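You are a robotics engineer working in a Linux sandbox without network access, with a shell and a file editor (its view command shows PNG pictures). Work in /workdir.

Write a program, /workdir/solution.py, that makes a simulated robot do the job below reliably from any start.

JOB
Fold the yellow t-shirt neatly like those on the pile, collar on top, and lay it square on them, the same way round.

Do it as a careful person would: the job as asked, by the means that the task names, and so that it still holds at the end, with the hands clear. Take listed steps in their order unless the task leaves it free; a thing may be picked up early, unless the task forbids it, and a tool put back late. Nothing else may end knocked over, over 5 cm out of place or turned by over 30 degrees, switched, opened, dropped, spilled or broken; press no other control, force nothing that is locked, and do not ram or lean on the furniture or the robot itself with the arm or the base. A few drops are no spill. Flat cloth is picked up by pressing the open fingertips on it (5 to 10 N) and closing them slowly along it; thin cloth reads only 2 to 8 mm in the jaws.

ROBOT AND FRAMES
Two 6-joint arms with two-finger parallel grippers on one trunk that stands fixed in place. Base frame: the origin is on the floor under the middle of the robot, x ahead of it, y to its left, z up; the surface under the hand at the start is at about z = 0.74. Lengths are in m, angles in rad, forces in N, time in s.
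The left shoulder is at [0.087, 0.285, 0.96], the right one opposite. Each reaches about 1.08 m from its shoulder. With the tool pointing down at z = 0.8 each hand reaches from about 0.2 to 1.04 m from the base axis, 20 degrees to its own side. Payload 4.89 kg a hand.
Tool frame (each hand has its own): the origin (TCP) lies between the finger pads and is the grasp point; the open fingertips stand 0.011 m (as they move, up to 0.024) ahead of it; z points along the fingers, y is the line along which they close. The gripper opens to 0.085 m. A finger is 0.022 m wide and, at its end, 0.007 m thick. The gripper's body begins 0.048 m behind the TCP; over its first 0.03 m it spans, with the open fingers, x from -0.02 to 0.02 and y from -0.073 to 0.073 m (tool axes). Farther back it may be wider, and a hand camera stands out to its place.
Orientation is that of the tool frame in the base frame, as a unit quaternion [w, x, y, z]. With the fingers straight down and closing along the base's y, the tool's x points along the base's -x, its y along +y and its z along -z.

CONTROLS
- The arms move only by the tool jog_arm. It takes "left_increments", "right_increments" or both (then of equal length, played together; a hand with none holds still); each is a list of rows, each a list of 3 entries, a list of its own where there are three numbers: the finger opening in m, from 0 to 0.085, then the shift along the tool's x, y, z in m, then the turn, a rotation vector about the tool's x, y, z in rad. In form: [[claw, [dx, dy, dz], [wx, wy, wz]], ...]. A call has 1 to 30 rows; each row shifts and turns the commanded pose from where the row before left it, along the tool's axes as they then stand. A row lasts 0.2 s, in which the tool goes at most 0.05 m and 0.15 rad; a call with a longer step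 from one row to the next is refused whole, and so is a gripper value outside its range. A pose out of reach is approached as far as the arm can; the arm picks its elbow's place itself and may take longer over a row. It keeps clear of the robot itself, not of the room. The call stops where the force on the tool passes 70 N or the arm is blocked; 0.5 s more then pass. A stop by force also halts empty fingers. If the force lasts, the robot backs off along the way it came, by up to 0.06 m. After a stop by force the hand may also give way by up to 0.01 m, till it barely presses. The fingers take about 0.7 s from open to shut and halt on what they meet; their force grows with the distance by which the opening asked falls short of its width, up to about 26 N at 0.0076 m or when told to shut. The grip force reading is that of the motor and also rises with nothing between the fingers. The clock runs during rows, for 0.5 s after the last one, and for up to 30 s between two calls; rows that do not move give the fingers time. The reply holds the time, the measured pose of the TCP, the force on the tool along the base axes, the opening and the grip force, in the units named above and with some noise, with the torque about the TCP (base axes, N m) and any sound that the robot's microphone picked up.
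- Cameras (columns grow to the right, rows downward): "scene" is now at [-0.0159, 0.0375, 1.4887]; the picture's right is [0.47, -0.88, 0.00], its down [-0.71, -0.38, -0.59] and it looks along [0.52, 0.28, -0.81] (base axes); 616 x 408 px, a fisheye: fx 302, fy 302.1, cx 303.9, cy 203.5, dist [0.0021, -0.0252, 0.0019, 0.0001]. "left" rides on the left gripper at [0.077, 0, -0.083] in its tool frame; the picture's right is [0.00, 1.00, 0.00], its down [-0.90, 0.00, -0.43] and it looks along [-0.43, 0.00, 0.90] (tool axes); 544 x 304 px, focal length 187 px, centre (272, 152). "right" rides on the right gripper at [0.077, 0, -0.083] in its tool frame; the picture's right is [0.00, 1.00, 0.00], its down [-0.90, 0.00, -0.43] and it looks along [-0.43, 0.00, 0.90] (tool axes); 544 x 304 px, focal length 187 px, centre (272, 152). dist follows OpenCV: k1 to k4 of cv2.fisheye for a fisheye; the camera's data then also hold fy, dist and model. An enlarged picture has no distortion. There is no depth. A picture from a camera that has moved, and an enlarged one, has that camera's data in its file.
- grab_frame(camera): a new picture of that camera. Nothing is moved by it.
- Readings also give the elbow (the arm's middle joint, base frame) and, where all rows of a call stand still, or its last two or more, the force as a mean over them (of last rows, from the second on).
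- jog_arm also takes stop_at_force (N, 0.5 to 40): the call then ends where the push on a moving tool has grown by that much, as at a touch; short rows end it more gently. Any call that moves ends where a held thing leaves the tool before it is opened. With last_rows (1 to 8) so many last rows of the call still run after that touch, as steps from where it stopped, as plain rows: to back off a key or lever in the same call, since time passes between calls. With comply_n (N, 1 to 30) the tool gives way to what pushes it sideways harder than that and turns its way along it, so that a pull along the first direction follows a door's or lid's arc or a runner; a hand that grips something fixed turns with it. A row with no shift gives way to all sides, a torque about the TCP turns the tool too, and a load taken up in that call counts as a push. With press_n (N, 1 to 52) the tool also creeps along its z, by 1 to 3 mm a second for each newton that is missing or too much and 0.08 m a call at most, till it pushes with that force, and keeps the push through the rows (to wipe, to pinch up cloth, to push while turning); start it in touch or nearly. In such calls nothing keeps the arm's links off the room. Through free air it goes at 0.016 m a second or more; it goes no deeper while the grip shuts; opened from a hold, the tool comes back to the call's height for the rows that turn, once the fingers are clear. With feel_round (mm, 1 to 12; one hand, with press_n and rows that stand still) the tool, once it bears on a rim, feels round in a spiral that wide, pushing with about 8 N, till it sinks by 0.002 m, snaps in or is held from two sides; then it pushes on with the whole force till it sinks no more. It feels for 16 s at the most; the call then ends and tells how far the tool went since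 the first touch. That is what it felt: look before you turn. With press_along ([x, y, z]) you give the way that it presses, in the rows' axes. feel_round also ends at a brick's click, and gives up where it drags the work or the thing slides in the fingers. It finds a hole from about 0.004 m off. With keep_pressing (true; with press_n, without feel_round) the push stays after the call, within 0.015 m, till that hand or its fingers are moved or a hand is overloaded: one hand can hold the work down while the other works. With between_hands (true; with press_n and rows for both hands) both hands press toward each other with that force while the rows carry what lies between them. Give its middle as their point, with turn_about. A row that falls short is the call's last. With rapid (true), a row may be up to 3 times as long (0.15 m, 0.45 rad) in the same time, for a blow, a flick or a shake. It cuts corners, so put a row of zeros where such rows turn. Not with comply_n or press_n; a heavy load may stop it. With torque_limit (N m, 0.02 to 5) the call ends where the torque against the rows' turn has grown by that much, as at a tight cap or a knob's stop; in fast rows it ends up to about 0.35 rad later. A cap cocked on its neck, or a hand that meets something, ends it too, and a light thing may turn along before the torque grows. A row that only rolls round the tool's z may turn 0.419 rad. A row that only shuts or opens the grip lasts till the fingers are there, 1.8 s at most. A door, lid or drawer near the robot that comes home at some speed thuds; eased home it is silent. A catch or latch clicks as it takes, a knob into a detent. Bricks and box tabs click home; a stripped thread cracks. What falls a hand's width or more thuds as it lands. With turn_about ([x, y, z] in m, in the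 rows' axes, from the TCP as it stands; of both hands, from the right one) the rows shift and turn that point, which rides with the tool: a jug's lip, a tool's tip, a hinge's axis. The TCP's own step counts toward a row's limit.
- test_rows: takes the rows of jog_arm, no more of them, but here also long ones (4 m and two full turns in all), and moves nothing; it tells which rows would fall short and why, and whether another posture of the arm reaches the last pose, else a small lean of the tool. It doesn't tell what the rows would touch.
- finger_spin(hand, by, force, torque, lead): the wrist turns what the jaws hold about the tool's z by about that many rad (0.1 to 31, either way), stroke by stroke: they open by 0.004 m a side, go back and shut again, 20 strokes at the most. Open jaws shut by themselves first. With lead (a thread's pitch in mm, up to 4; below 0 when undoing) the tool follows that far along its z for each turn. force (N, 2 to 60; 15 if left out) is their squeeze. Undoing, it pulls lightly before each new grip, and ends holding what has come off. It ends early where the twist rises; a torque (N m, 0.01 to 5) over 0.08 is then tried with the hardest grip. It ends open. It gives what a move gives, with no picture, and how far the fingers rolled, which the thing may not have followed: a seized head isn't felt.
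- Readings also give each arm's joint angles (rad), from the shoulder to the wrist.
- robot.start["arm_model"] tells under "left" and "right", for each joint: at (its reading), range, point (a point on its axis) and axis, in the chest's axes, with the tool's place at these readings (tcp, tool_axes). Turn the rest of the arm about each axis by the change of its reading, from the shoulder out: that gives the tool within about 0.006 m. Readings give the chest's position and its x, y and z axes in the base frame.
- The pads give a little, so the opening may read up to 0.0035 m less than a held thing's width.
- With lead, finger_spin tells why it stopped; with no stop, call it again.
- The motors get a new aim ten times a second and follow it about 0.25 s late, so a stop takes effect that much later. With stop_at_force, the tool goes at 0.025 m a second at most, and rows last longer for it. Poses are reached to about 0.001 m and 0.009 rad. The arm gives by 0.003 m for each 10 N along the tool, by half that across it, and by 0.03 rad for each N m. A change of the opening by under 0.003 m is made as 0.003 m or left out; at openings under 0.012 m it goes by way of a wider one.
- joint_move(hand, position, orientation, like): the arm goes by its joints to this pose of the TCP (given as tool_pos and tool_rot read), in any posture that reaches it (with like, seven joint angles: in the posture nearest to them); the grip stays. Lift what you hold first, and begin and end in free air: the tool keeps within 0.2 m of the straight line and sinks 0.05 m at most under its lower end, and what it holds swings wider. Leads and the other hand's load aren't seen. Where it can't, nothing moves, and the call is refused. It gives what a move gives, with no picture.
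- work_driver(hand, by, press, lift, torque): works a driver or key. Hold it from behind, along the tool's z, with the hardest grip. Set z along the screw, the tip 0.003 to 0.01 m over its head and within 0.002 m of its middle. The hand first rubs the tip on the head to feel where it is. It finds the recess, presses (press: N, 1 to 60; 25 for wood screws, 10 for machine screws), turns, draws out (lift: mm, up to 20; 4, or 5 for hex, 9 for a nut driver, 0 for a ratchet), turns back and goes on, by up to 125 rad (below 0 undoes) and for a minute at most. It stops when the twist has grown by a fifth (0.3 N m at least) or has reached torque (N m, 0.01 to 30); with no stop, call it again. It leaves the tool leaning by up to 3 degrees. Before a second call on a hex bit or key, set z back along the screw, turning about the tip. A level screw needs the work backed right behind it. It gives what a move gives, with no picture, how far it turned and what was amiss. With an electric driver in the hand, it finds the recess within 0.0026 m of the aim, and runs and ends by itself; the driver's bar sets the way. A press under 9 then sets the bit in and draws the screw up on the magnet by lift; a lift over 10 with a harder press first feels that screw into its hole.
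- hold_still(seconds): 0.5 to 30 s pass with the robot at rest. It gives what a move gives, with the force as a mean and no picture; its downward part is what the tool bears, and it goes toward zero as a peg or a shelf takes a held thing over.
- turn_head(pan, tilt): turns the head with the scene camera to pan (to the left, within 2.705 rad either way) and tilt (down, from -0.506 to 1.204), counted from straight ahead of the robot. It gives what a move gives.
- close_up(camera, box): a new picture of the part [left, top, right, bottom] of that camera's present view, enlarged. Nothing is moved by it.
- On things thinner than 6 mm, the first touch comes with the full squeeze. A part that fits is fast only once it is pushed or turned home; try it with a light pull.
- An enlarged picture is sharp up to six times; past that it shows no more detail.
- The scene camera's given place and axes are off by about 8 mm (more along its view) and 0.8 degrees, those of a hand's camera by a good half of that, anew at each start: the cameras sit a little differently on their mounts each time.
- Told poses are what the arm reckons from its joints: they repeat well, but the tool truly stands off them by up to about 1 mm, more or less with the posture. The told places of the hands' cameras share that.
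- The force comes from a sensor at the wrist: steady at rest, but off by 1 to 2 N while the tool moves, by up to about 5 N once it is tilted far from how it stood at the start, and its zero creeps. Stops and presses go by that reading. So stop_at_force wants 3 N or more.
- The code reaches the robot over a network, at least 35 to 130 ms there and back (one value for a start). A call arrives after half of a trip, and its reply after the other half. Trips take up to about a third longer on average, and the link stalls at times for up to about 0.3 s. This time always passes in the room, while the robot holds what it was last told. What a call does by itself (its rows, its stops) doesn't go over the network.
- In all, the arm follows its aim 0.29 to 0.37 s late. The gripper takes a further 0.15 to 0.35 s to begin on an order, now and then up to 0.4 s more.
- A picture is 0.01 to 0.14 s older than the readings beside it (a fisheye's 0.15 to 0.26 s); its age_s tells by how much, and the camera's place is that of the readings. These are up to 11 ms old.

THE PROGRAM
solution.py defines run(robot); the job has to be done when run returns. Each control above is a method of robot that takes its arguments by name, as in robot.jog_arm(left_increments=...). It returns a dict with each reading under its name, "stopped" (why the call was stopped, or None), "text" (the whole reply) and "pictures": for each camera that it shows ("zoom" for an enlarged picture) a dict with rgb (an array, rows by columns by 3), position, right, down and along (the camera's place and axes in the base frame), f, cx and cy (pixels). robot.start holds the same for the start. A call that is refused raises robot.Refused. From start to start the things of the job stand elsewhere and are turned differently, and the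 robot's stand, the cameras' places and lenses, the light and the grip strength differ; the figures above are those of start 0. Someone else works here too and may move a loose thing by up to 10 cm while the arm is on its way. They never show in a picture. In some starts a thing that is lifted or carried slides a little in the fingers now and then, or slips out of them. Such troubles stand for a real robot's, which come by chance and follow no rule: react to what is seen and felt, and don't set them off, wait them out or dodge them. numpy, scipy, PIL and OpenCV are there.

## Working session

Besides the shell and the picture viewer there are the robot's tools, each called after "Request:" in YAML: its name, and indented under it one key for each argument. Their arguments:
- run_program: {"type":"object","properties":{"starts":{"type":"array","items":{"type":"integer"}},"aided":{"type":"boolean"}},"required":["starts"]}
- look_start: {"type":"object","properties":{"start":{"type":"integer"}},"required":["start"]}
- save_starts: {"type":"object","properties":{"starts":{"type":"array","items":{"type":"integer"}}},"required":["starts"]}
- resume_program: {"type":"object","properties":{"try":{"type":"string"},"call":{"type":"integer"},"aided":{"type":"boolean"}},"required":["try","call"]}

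Start 0 reads:
time_s: 0.0
left_tool_pos: [0.5928, 0.3882, 1.0947]
left_tool_rot: [0.0, 0.0, 1.0, 0.0]
left_wrist_force: [0.0, 0.0, 0.0]
left_wrist_torque: [0.0, 0.0, 0.0]
left_grip_width: 0.0852
left_gripper_force: 0.0
left_joint angles: [-0.194, 0.065, 0.0, 1.627, 1.693, 1.571, -0.194]
left_elbow: [0.088, 0.4181, 1.384]
right_tool_pos: [0.5878, -0.1014, 1.0305]
right_tool_rot: [0.0, 0.0, 1.0, 0.0]
right_wrist_force: [0.0, 0.0, 0.0]
right_wrist_torque: [0.0, 0.0, 0.0]
right_grip_width: 0.0852
right_gripper_force: 0.0
right_joint angles: [0.325, 0.29, 0.0, 1.525, 1.815, 1.571, 0.325]
right_elbow: [0.1729, -0.375, 1.3671]
chest position: [-0.0001, -0.0, 0.9598]
chest axes: [[1.0, 0.0, 0.0], [0.0, 1.0, 0.0], [0.0, 0.0, 1.0]]
head pan, tilt: [0.492, 0.939]
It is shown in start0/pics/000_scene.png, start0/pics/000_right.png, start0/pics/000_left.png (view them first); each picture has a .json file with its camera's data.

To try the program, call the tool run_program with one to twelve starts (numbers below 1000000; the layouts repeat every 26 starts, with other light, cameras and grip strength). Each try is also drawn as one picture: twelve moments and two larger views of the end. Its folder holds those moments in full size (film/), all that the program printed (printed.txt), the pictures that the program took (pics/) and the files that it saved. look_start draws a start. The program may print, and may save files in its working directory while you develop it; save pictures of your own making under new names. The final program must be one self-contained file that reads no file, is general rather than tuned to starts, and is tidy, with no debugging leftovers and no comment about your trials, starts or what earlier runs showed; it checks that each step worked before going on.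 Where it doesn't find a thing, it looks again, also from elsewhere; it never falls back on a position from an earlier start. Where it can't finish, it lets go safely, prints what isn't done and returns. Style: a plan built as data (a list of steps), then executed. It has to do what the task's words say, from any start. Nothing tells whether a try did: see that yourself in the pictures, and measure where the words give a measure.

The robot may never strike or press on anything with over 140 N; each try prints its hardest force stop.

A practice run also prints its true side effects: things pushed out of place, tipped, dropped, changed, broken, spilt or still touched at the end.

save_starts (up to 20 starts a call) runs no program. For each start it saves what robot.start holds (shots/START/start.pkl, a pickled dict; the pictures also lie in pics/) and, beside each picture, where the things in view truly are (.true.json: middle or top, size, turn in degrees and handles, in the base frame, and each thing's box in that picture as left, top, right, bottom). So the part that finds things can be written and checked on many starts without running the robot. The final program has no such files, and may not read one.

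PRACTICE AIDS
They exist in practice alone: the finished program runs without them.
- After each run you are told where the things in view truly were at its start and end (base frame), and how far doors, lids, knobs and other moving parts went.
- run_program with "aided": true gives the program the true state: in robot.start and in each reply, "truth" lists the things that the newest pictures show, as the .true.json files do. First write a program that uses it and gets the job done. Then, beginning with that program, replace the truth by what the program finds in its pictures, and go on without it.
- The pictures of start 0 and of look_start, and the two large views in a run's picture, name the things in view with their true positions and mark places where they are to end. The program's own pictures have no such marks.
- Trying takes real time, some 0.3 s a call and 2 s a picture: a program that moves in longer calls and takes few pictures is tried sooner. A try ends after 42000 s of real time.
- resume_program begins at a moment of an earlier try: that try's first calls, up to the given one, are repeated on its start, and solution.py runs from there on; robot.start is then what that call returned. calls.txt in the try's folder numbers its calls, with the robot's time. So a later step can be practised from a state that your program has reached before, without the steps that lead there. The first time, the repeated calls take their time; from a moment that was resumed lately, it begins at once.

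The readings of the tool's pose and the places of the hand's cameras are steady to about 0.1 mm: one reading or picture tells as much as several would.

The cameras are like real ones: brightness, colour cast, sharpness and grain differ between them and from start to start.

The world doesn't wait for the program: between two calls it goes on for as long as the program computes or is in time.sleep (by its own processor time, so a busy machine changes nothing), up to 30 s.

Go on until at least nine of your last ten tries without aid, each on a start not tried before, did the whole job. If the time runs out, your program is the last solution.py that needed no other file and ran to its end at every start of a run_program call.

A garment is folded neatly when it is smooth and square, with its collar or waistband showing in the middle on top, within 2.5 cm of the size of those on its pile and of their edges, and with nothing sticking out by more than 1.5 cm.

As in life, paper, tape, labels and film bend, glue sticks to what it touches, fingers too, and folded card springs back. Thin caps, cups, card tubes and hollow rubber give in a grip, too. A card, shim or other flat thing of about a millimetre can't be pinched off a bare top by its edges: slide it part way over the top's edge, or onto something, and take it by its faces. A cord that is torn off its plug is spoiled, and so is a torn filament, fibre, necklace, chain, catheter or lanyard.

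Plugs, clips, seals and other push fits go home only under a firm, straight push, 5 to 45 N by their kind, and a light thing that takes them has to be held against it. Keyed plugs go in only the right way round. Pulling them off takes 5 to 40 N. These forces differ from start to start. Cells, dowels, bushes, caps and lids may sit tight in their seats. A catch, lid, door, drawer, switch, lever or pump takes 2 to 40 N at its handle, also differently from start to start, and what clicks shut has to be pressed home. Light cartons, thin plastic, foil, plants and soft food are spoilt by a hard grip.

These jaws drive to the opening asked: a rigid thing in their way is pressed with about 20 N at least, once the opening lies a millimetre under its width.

```bash
cd /workdir; ls -laR . | head -50; cat start0/pics/*.json; nproc; free -g; python3 -V; pip list 2>/dev/null
```

```text
.:
total 16
drwxr-xr-x  4 agent agent 4096 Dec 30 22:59 .
drwxr-xr-x 22 root  root  4096 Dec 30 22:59 ..
drwxr-xr-x  2 agent agent 4096 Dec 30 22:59 pics
drwxr-xr-x  3 agent agent 4096 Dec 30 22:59 start0

./pics:
total 8
drwxr-xr-x 2 agent agent 4096 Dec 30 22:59 .
drwxr-xr-x 4 agent agent 4096 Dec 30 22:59 ..

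./start0:
total 12
drwxr-xr-x 3 agent agent 4096 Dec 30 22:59 .
drwxr-xr-x 4 agent agent 4096 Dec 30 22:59 ..
drwxr-xr-x 2 agent agent 4096 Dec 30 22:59 pics

./start0/pics:
total 756
drwxr-xr-x 2 agent agent   4096 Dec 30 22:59 .
drwxr-xr-x 3 agent agent   4096 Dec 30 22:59 ..
-rw-r--r-- 1 agent agent    197 Jan  1  1970 000_left.json
-rw-r--r-- 1 agent agent 218590 Jan  1  1970 000_left.png
-rw-r--r-- 1 agent agent    196 Jan  1  1970 000_right.json
-rw-r--r-- 1 agent agent 174738 Jan  1  1970 000_right.png
-rw-r--r-- 1 agent agent    273 Jan  1  1970 000_scene.json
-rw-r--r-- 1 agent agent 354580 Jan  1  1970 000_scene.png
{"position": [0.5159, 0.3879, 1.1783], "right": [0.0005, 1.0, -0.0008], "down": [0.9028, -0.0002, 0.4301], "along": [0.4301, -0.0009, -0.9028], "f": 186.9, "cx": 272.0, "cy": 152.0, "age_s": 0.046}{"position": [0.5119, -0.1012, 1.114], "right": [0.0001, 1.0, -0.0015], "down": [0.9029, 0.0006, 0.4298], "along": [0.4298, -0.0014, -0.9029], "f": 186.9, "cx": 272.0, "cy": 152.0, "age_s": 0.049}{"position": [-0.0159, 0.0375, 1.4887], "right": [0.4722, -0.8815, 0.0], "down": [-0.7113, -0.381, -0.5906], "along": [0.5206, 0.2789, -0.807], "f": 302.0, "cx": 303.9, "cy": 203.5, "fy": 302.1, "dist": [0.0021, -0.0252, 0.0019, 0.0001], "model": "fisheye", "age_s": 0.185}2
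               total        used        free      shared  buff/cache   available
Mem:               3           0           3           0           0           3
Swap:              0           0           0
Python 3.13.15
```

View /workdir/start0/pics/000_scene.png

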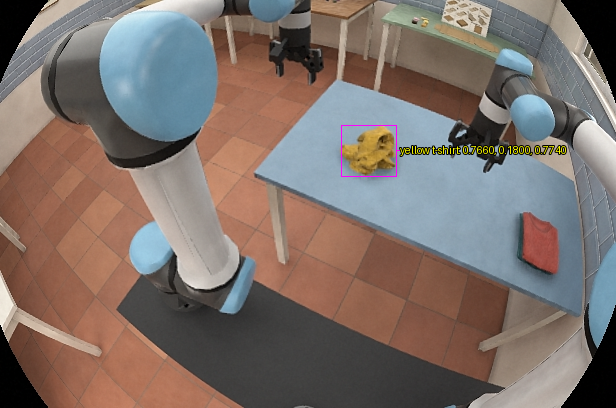

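View /workdir/start0/pics/000_left.png

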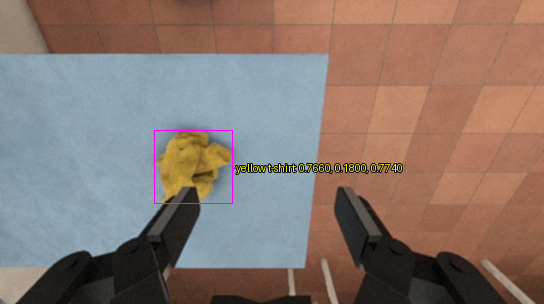

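View /workdir/start0/pics/000_right.png

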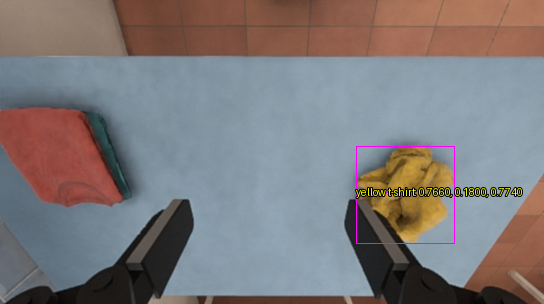

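Request:
save_starts:
  starts: [0,1,2,3,4,5,6,7,8,9,10,11,12]

```text
shots/0: start.pkl, pics/000_scene.true.json, pics/000_right.true.json, pics/000_left.true.json
shots/1: start.pkl, pics/000_scene.true.json, pics/000_right.true.json, pics/000_left.true.json
shots/2: start.pkl, pics/000_scene.true.json, pics/000_right.true.json, pics/000_left.true.json
shots/3: start.pkl, pics/000_scene.true.json, pics/000_right.true.json, pics/000_left.true.json
shots/4: start.pkl, pics/000_scene.true.json, pics/000_right.true.json, pics/000_left.true.json
shots/5: start.pkl, pics/000_scene.true.json, pics/000_right.true.json, pics/000_left.true.json
shots/6: start.pkl, pics/000_scene.true.json, pics/000_right.true.json, pics/000_left.true.json
shots/7: start.pkl, pics/000_scene.true.json, pics/000_right.true.json, pics/000_left.true.json
shots/8: start.pkl, pics/000_scene.true.json, pics/000_right.true.json, pics/000_left.true.json
shots/9: start.pkl, pics/000_scene.true.json, pics/000_right.true.json, pics/000_left.true.json
shots/10: start.pkl, pics/000_scene.true.json, pics/000_right.true.json, pics/000_left.true.json
shots/11: start.pkl, pics/000_scene.true.json, pics/000_right.true.json, pics/000_left.true.json
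shots/12: start.pkl, pics/000_scene.true.json, pics/000_right.true.json, pics/000_left.true.json
```

Request:
look_start:
  start: 1

```text
time_s: 0.0
left_tool_pos: [0.6148, 0.2891, 1.0217]
left_tool_rot: [0.0, -0.001, 1.0, 0.0]
left_wrist_force: [0.0, 0.0, 0.0]
left_wrist_torque: [0.0, 0.0, 0.0]
left_grip_width: 0.0851
left_gripper_force: 0.0
left_joint angles: [-0.005, 0.187, 0.0, 1.679, 1.866, 1.571, -0.005]
left_elbow: [0.139, 0.4131, 1.378]
right_tool_pos: [0.6777, -0.3602, 1.0526]
right_tool_rot: [0.001, 0.0, 1.0, -0.002]
right_wrist_force: [0.0, 0.0, 0.0]
right_wrist_torque: [0.0, 0.0, 0.0]
right_grip_width: 0.0851
right_gripper_force: 0.0
right_joint angles: [-0.12, 0.288, 0.0, 1.471, 1.761, 1.574, -0.12]
right_elbow: [0.181, -0.427, 1.3681]
chest position: [-0.0, 0.0, 0.96]
chest axes: [[1.0, 0.0004, 0.0], [-0.0004, 1.0, 0.0], [0.0, 0.0, 1.0]]
head pan, tilt: [0.616, 0.983]
pictures: runs/002_start1/pics/000_scene.png, runs/002_start1/pics/000_right.png, runs/002_start1/pics/000_left.png
```

Request:
save_starts:
  starts: [13,14,15,16,17,18,19,20,21,22,23,24,25]

```text
shots/13: start.pkl, pics/000_scene.true.json, pics/000_right.true.json, pics/000_left.true.json
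shots/14: start.pkl, pics/000_scene.true.json, pics/000_right.true.json, pics/000_left.true.json
shots/15: start.pkl, pics/000_scene.true.json, pics/000_right.true.json, pics/000_left.true.json
shots/16: start.pkl, pics/000_scene.true.json, pics/000_right.true.json, pics/000_left.true.json
shots/17: start.pkl, pics/000_scene.true.json, pics/000_right.true.json, pics/000_left.true.json
shots/18: start.pkl, pics/000_scene.true.json, pics/000_right.true.json, pics/000_left.true.json
shots/19: start.pkl, pics/000_scene.true.json, pics/000_right.true.json, pics/000_left.true.json
shots/20: start.pkl, pics/000_scene.true.json, pics/000_right.true.json, pics/000_left.true.json
shots/21: start.pkl, pics/000_scene.true.json, pics/000_right.true.json, pics/000_left.true.json
shots/22: start.pkl, pics/000_scene.true.json, pics/000_right.true.json, pics/000_left.true.json
shots/23: start.pkl, pics/000_scene.true.json, pics/000_right.true.json, pics/000_left.true.json
shots/24: start.pkl, pics/000_scene.true.json, pics/000_right.true.json, pics/000_left.true.json
shots/25: start.pkl, pics/000_scene.true.json, pics/000_right.true.json, pics/000_left.true.json
```

```bash
cd /workdir; ls shots/0 shots/0/pics; cat shots/0/pics/*.true.json; python3 -c "
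import pickle
d=pickle.load(open('shots/0/start.pkl','rb'))
for k,v in d.items():
    if k=='pictures':
        for c,p in v.items(): print(c,{a:(b.shape if a=='rgb' else b) for a,b in p.items()})
    else: print(k,v)
"; python3 -c "
import numpy,scipy,cv2,PIL; print(numpy.__version__,scipy.__version__,cv2.__version__,PIL.__version__)"; python3 -c "help('modules')" 2>/dev/null | tail -80; which gcc g++ cc clang
```

```text
shots/0:
pics
start.pkl

shots/0/pics:
000_left.json
000_left.png
000_left.true.json
000_right.json
000_right.png
000_right.true.json
000_scene.json
000_scene.png
000_scene.true.json
{"time_s": 0.0, "things": [{"name": "yellow t-shirt", "centre": [0.766, 0.18, 0.774], "corners": [[0.664, 0.196, 0.743], [0.754, 0.087, 0.759], [0.86, 0.169, 0.793], [0.735, 0.287, 0.759]], "top_z": 0.855, "own_corners": [[0.749, 0.148, 0.741], [0.75, 0.207, 0.741], [0.722, 0.27, 0.741], [0.817, 0.136, 0.741]], "lies_open": 0.18, "neck": [0.763, 0.211, 0.803], "box": [154, 130, 232, 203]}]}{"time_s": 0.0, "things": [{"name": "yellow t-shirt", "centre": [0.766, 0.18, 0.774], "corners": [[0.664, 0.196, 0.743], [0.754, 0.087, 0.759], [0.86, 0.169, 0.793], [0.735, 0.287, 0.759]], "top_z": 0.855, "own_corners": [[0.749, 0.148, 0.741], [0.75, 0.207, 0.741], [0.722, 0.27, 0.741], [0.817, 0.136, 0.741]], "lies_open": 0.18, "neck": [0.763, 0.211, 0.803], "box": [356, 146, 454, 243]}]}{"time_s": 0.0, "things": [{"name": "yellow t-shirt", "centre": [0.766, 0.18, 0.774], "corners": [[0.664, 0.196, 0.743], [0.754, 0.087, 0.759], [0.86, 0.169, 0.793], [0.735, 0.287, 0.759]], "top_z": 0.855, "own_corners": [[0.749, 0.148, 0.741], [0.75, 0.207, 0.741], [0.722, 0.27, 0.741], [0.817, 0.136, 0.741]], "lies_open": 0.18, "neck": [0.763, 0.211, 0.803], "box": [341, 125, 396, 176]}]}stopped None
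text time_s: 0.0
left_tool_pos: [0.5928, 0.3882, 1.0947]
left_tool_rot: [0.0, 0.0, 1.0, 0.0]
left_wrist_force: [0.0, 0.0, 0.0]
left_wrist_torque: [0.0, 0.0, 0.0]
left_grip_width: 0.0852
left_gripper_force: 0.0
left_joint angles: [-0.194, 0.065, 0.0, 1.627, 1.693, 1.571, -0.194]
left_elbow: [0.088, 0.4181, 1.384]
right_tool_pos: [0.5878, -0.1014, 1.0305]
right_tool_rot: [0.0, 0.0, 1.0, 0.0]
right_wrist_force: [0.0, 0.0, 0.0]
right_wrist_torque: [0.0, 0.0, 0.0]
right_grip_width: 0.0852
right_gripper_force: 0.0
right_joint angles: [0.325, 0.29, 0.0, 1.525, 1.815, 1.571, 0.325]
right_elbow: [0.1729, -0.375, 1.3671]
chest position: [-0.0001, -0.0, 0.9598]
chest axes: [[1.0, 0.0, 0.0], [0.0, 1.0, 0.0], [0.0, 0.0, 1.0]]
head pan, tilt: [0.492, 0.939]
time_s 0.0
left_tool_pos [0.5928, 0.3882, 1.0947]
left_tool_rot [0.0, 0.0, 1.0, 0.0]
left_wrist_force [0.0, 0.0, 0.0]
left_wrist_torque [0.0, 0.0, 0.0]
left_grip_width 0.0852
left_gripper_force 0.0
left_joint angles [-0.194, 0.065, 0.0, 1.627, 1.693, 1.571, -0.194]
left_elbow [0.088, 0.4181, 1.384]
right_tool_pos [0.5878, -0.1014, 1.0305]
right_tool_rot [0.0, 0.0, 1.0, 0.0]
right_wrist_force [0.0, 0.0, 0.0]
right_wrist_torque [0.0, 0.0, 0.0]
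right_grip_width 0.0852
right_gripper_force 0.0
right_joint angles [0.325, 0.29, 0.0, 1.525, 1.815, 1.571, 0.325]
right_elbow [0.1729, -0.375, 1.3671]
chest position [-0.0001, -0.0, 0.9598]
chest axes [[1.0, 0.0, 0.0], [0.0, 1.0, 0.0], [0.0, 0.0, 1.0]]
head pan, tilt [0.492, 0.939]
scene {'position': array([-0.0159,  0.0375,  1.4887]), 'right': array([ 0.4722, -0.8815,  0.    ]), 'down': array([-0.7113, -0.381 , -0.5906]), 'along': array([ 0.5206,  0.2789, -0.807 ]), 'f': 302.0, 'cx': 303.9, 'cy': 203.5, 'fy': 302.1, 'dist': array([ 0.0021, -0.0252,  0.0019,  0.0001]), 'model': 'fisheye', 'age_s': 0.185, 'rgb': (408, 616, 3)}
right {'position': array([ 0.5119, -0.1012,  1.114 ]), 'right': array([ 1.0e-04,  1.0e+00, -1.5e-03]), 'down': array([9.029e-01, 6.000e-04, 4.298e-01]), 'along': array([ 0.4298, -0.0014, -0.9029]), 'f': 186.9, 'cx': 272.0, 'cy': 152.0, 'age_s': 0.049, 'rgb': (304, 544, 3)}
left {'position': array([0.5159, 0.3879, 1.1783]), 'right': array([ 5.e-04,  1.e+00, -8.e-04]), 'down': array([ 9.028e-01, -2.000e-04,  4.301e-01]), 'along': array([ 4.301e-01, -9.000e-04, -9.028e-01]), 'f': 186.9, 'cx': 272.0, 'cy': 152.0, 'age_s': 0.046, 'rgb': (304, 544, 3)}
arm_model {'left': {'at': [-0.19373, 0.06493, 0.0, 1.62717, 1.69227, 1.57097, -0.19391], 'range': [[-2.96706, 2.96706], [-1.65806, 1.95477], [0.0, 0.0], [0.03491, 2.86234], [-1.15192, 4.76475], [-2.96706, 2.96706], [-3.05433, 3.05433]], 'point': [[0.06, 0.42, 0.0], [0.0866, 0.2846, 0.0], [0.0866, 0.2846, 0.0], [0.0884, 0.4184, 0.4241], [0.4703, 0.4934, 0.3767], [0.4947, 0.3687, 0.3767], [0.5929, 0.388, 0.2767]], 'axis': [[0.0, 0.0, -1.0], [-0.1925, 0.9813, 0.0], [0.0, 0.0, 0.0], [-0.1925, 0.9813, 0.0], [0.1925, -0.9813, 0.0], [0.9813, 0.1925, 0.0003], [-0.0002, -0.0002, 1.0]], 'slides': [False, False, False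, False, False, False, False], 'tcp': [0.5929, 0.388, 0.1347], 'tool_axes': [[-1.0, 0.0002, -0.0002], [0.0002, 1.0, 0.0002], [0.0002, 0.0002, -1.0]]}, 'right': {'at': [0.32411, 0.29025, 0.0, 1.52507, 1.81514, 1.57115, 0.32393], 'range': [[-2.96706, 2.96706], [-1.65806, 1.95477], [0.0, 0.0], [0.03491, 2.86234], [-1.15192, 4.76475], [-2.96706, 2.96706], [-3.05433, 3.05433]], 'point': [[0.06, -0.42, 0.0], [0.0161, -0.2892, 0.0], [0.0161, -0.2892, 0.0], [0.1731, -0.3746, 0.4072], [0.5336, -0.2535, 0.3123], [0.4932, -0.1331, 0.3123], [0.588, -0.1013, 0.2123]], 'axis': [[0.0, 0.0, 1.0], [-0.3185, 0.9479, 0.0], [0.0, 0.0, 0.0], [-0.3185, 0.9479, 0.0], [0.3185, -0.9479, 0.0], [-0.9479, -0.3185, 0.0002], [-0.0001, -0.0004, -1.0]], 'slides': [False, False, False, False, False, False, False], 'tcp': [0.5879, -0.1014, 0.0703], 'tool_axes': [[-1.0, -0.0001, 0.0001], [-0.0001, 1.0, -0.0004], [-0.0001, -0.0004, -1.0]]}}
2.3.5 1.16.1 4.12.0 12.3.0
__future__          _string             fileinput           resource
__hello__           _strptime           fnmatch             rlcompleter
__phello__          _struct             fractions           robot_link
_abc                _suggestions        fsspec              runpy
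_aix_support        _symtable           ftplib              sched
_android_support    _sysconfig          functools           scipy
_apple_support      _sysconfigdata__linux_x86_64-linux-gnu gc                  secrets
_ast                _testbuffer         genericpath         select
_asyncio            _testcapi           getopt              selectors
_bisect             _testclinic         getpass             shelve
_blake2             _testclinic_limited gettext             shlex
_bz2                _testexternalinspection glfw                shutil
_codecs             _testimportmultiple glob                signal
_codecs_cn          _testinternalcapi   graphlib            site
_codecs_hk          _testlimitedcapi    grp                 smtplib
_codecs_iso2022     _testmultiphase     gzip                socket
_codecs_jp          _testsinglephase    hashlib             socketserver
_codecs_kr          _thread             heapq               sqlite3
_codecs_tw          _threading_local    hmac                sre_compile
_collections        _tokenize           html                sre_constants
_collections_abc    _tracemalloc        http                sre_parse
_colorize           _typing             idlelib             ssl
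_compat_pickle      _uuid               imaplib             stat
_compression        _warnings           importlib           statistics
_contextvars        _weakref            importlib_resources string
_csv                _weakrefset         inspect             stringprep
_ctypes             _xxtestfuzz         io                  struct
_ctypes_test        _zoneinfo           ipaddress           subprocess
_curses             abc                 itertools           symtable
_curses_panel       absl                json                sys
_datetime           antigravity         keyword             sysconfig
_dbm                argparse            linecache           syslog
_decimal            array               locale              tabnanny
_elementtree        ast                 logging             tarfile
_functools          asyncio             lzma                tempfile
_gdbm               atexit              mailbox             termios
_hashlib            base64              marshal             test
_heapq              bdb                 math                textwrap
_imp                binascii            mimetypes           this
_interpchannels     bisect              mmap                threading
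_interpqueues       builtins            modulefinder        time
_interpreters       bz2                 mujoco              timeit
_io                 cProfile            multiprocessing     tkinter
_ios_support        calendar            netrc               token
_json               cmath               ntpath              tokenize
_locale             cmd                 nturl2path          tomllib
_lsprof             code                numbers             trace
_lzma               codecs              numpy               traceback
_markupbase         codeop              opcode              tracemalloc
_md5                collections         operator            tty
_multibytecodec     colorsys            optparse            turtle
_multiprocessing    compileall          os                  turtledemo
_opcode             concurrent          pathlib             types
_opcode_metadata    configparser        pdb                 typing
_operator           contextlib          pickle              typing_extensions
_osx_support        contextvars         pickletools         unicodedata
_pickle             copy                pkgutil             unittest
_posixshmem         copyreg             platform            urllib
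_posixsubprocess    csv                 plistlib            uuid
_py_abc             ctypes              poplib              venv
_pydatetime         curses              posix               warnings
_pydecimal          cv2                 posixpath           wave
_pyio               dataclasses         pprint              weakref
_pylong             datetime            profile             webbrowser
_pyrepl             dbm                 pstats              wsgiref
_queue              decimal             pty                 xml
_random             difflib             pwd                 xmlrpc
_sha1               dis                 py_compile          xxlimited
_sha2               doctest             pyclbr              xxlimited_35
_sha3               email               pydoc               xxsubtype
_signal             encodings           pydoc_data          zipapp
_sitebuiltins       ensurepip           pyexpat             zipfile
_socket             enum                queue               zipimport
_sqlite3            errno               quopri              zipp
_sre                etils               random              zlib
_ssl                faulthandler        re                  zoneinfo

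Enter any module name to get more help.  Or, type "modules spam" to search
for modules whose name or summary contain the string "spam".
which: no gcc in (/usr/local/sbin:/usr/local/bin:/usr/sbin:/usr/bin:/sbin:/bin)
which: no g++ in (/usr/local/sbin:/usr/local/bin:/usr/sbin:/usr/bin:/sbin:/bin)
which: no cc in (/usr/local/sbin:/usr/local/bin:/usr/sbin:/usr/bin:/sbin:/bin)
which: no clang in (/usr/local/sbin:/usr/local/bin:/usr/sbin:/usr/bin:/sbin:/bin)
```

```bash
cd /workdir; mkdir -p dev; cat > dev/sheet.py <<'E'
import pickle,numpy as np,cv2,json
ims=[]
for s in range(26):
    d=pickle.load(open(f'shots/{s}/start.pkl','rb'))
    im=d['pictures']['scene']['rgb'].copy()
    cv2.putText(im,str(s),(10,30),0,1,(255,255,0),2)
    ims.append(im)
    t=json.load(open(f'shots/{s}/pics/000_scene.true.json'))['things']
    print(s,d['head pan, tilt'],d['left_tool_pos'],d['right_tool_pos'],[(x['name'],x['centre'],x.get('lies_open'),x.get('top_z')) for x in t])
ims.append(ims[0]*0)
for k in range(3):
    g=np.vstack([np.hstack(ims[k*9+r*3:k*9+r*3+3]) for r in range(3)])
    cv2.imwrite(f'dev/sheet{k}.png',g[...,::-1])
E
python3 dev/sheet.py
```

```text
0 [0.492, 0.939] [0.5928, 0.3882, 1.0947] [0.5878, -0.1014, 1.0305] [('yellow t-shirt', [0.766, 0.18, 0.774], 0.18, 0.855)]
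1 [0.616, 0.983] [0.6148, 0.2891, 1.0217] [0.6777, -0.3602, 1.0526] [('yellow t-shirt', [0.523, 0.015, 0.774], 0.17, 0.855)]
2 [-0.288, 0.808] [0.5538, 0.0863, 1.051] [0.4826, -0.4013, 1.0986] [('yellow t-shirt', [0.696, -0.197, 0.774], 0.17, 0.855)]
3 [0.103, 0.857] [0.5951, 0.1943, 1.0088] [0.5675, -0.2439, 1.1093] [('yellow t-shirt', [0.593, 0.069, 0.774], 0.17, 0.855)]
4 [-0.651, 0.653] [0.554, 0.0829, 1.0084] [0.6036, -0.3458, 1.0135] [('yellow t-shirt', [0.588, -0.145, 0.774], 0.17, 0.855)]
5 [-0.358, 0.766] [0.6697, 0.2087, 1.0436] [0.5667, -0.3365, 1.0546] [('yellow t-shirt', [0.656, -0.02, 0.774], 0.18, 0.855)]
6 [0.094, 0.843] [0.6682, 0.2797, 1.0275] [0.5785, -0.2452, 1.0594] [('yellow t-shirt', [0.563, 0.04, 0.774], 0.17, 0.855)]
7 [0.579, 0.721] [0.5411, 0.5596, 1.0204] [0.5604, -0.0089, 1.0309] [('yellow t-shirt', [0.717, 0.376, 0.774], 0.18, 0.855), ('folded red t-shirt', [0.695, -0.315, 0.771], None, None), ('folded teal t-shirt', [0.705, -0.311, 0.75], None, None)]
8 [-0.079, 0.764] [0.6002, 0.2802, 1.0281] [0.6751, -0.3633, 1.0888] [('yellow t-shirt', [0.665, -0.011, 0.774], 0.17, 0.855)]
9 [0.321, 0.503] [0.6412, 0.2016, 1.0087] [0.6522, -0.3852, 1.0977] [('yellow t-shirt', [0.705, -0.012, 0.774], 0.17, 0.855)]
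10 [-0.62, 0.642] [0.5479, 0.119, 1.0925] [0.6607, -0.3807, 1.0761] [('yellow t-shirt', [0.705, -0.101, 0.774], 0.17, 0.855)]
11 [-0.105, 0.993] [0.5415, 0.1449, 1.0274] [0.5589, -0.4131, 1.0642] [('yellow t-shirt', [0.544, -0.05, 0.774], 0.17, 0.855)]
12 [-0.232, 0.77] [0.4741, -0.0093, 1.1092] [0.5293, -0.436, 1.0706] [('yellow t-shirt', [0.701, -0.233, 0.774], 0.18, 0.855)]
13 [0.154, 0.908] [0.5219, 0.3109, 1.1016] [0.5339, -0.171, 1.079] [('yellow t-shirt', [0.505, 0.079, 0.774], 0.18, 0.855)]
14 [0.127, 0.368] [0.6112, 0.2924, 1.0242] [0.5717, -0.2344, 1.1064] [('yellow t-shirt', [0.729, 0.1, 0.774], 0.17, 0.855)]
15 [0.443, 0.946] [0.5456, 0.4618, 1.0152] [0.5532, -0.0899, 1.0047] [('yellow t-shirt', [0.46, 0.12, 0.774], 0.17, 0.855)]
16 [0.054, 0.75] [0.5424, 0.1408, 1.0575] [0.5761, -0.2616, 1.0525] [('yellow t-shirt', [0.779, 0.001, 0.774], 0.17, 0.855)]
17 [0.208, 0.888] [0.5623, 0.2877, 1.0419] [0.5482, -0.1169, 1.0982] [('yellow t-shirt', [0.591, 0.097, 0.774], 0.18, 0.855)]
18 [0.162, 1.021] [0.6327, 0.2641, 1.0622] [0.6204, -0.3258, 1.069] [('yellow t-shirt', [0.575, 0.029, 0.774], 0.17, 0.855)]
19 [0.098, 0.838] [0.5455, 0.3299, 1.0631] [0.5199, -0.2092, 1.0344] [('yellow t-shirt', [0.676, -0.003, 0.774], 0.17, 0.855)]
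20 [-0.056, 0.935] [0.6079, 0.2534, 1.0461] [0.5579, -0.3386, 1.0179] [('yellow t-shirt', [0.739, -0.084, 0.774], 0.17, 0.855)]
21 [0.127, 0.805] [0.6054, 0.3336, 1.057] [0.5345, -0.1686, 1.0949] [('yellow t-shirt', [0.649, 0.107, 0.774], 0.18, 0.855)]
22 [-0.08, 0.922] [0.7112, 0.3842, 1.0315] [0.5849, -0.3104, 1.0942] [('yellow t-shirt', [0.615, 0.039, 0.774], 0.17, 0.855)]
23 [0.665, 1.201] [0.5728, 0.2425, 1.0065] [0.5802, -0.2981, 1.0544] [('yellow t-shirt', [0.481, 0.026, 0.774], 0.17, 0.855)]
24 [-0.176, 0.916] [0.5646, 0.3525, 1.0621] [0.528, -0.1879, 1.0558] [('yellow t-shirt', [0.463, -0.004, 0.774], 0.17, 0.855)]
25 [-0.497, 0.557] [0.567, 0.2882, 1.0822] [0.5272, -0.1906, 1.1118] [('yellow t-shirt', [0.722, 0.043, 0.774], 0.17, 0.855)]
```

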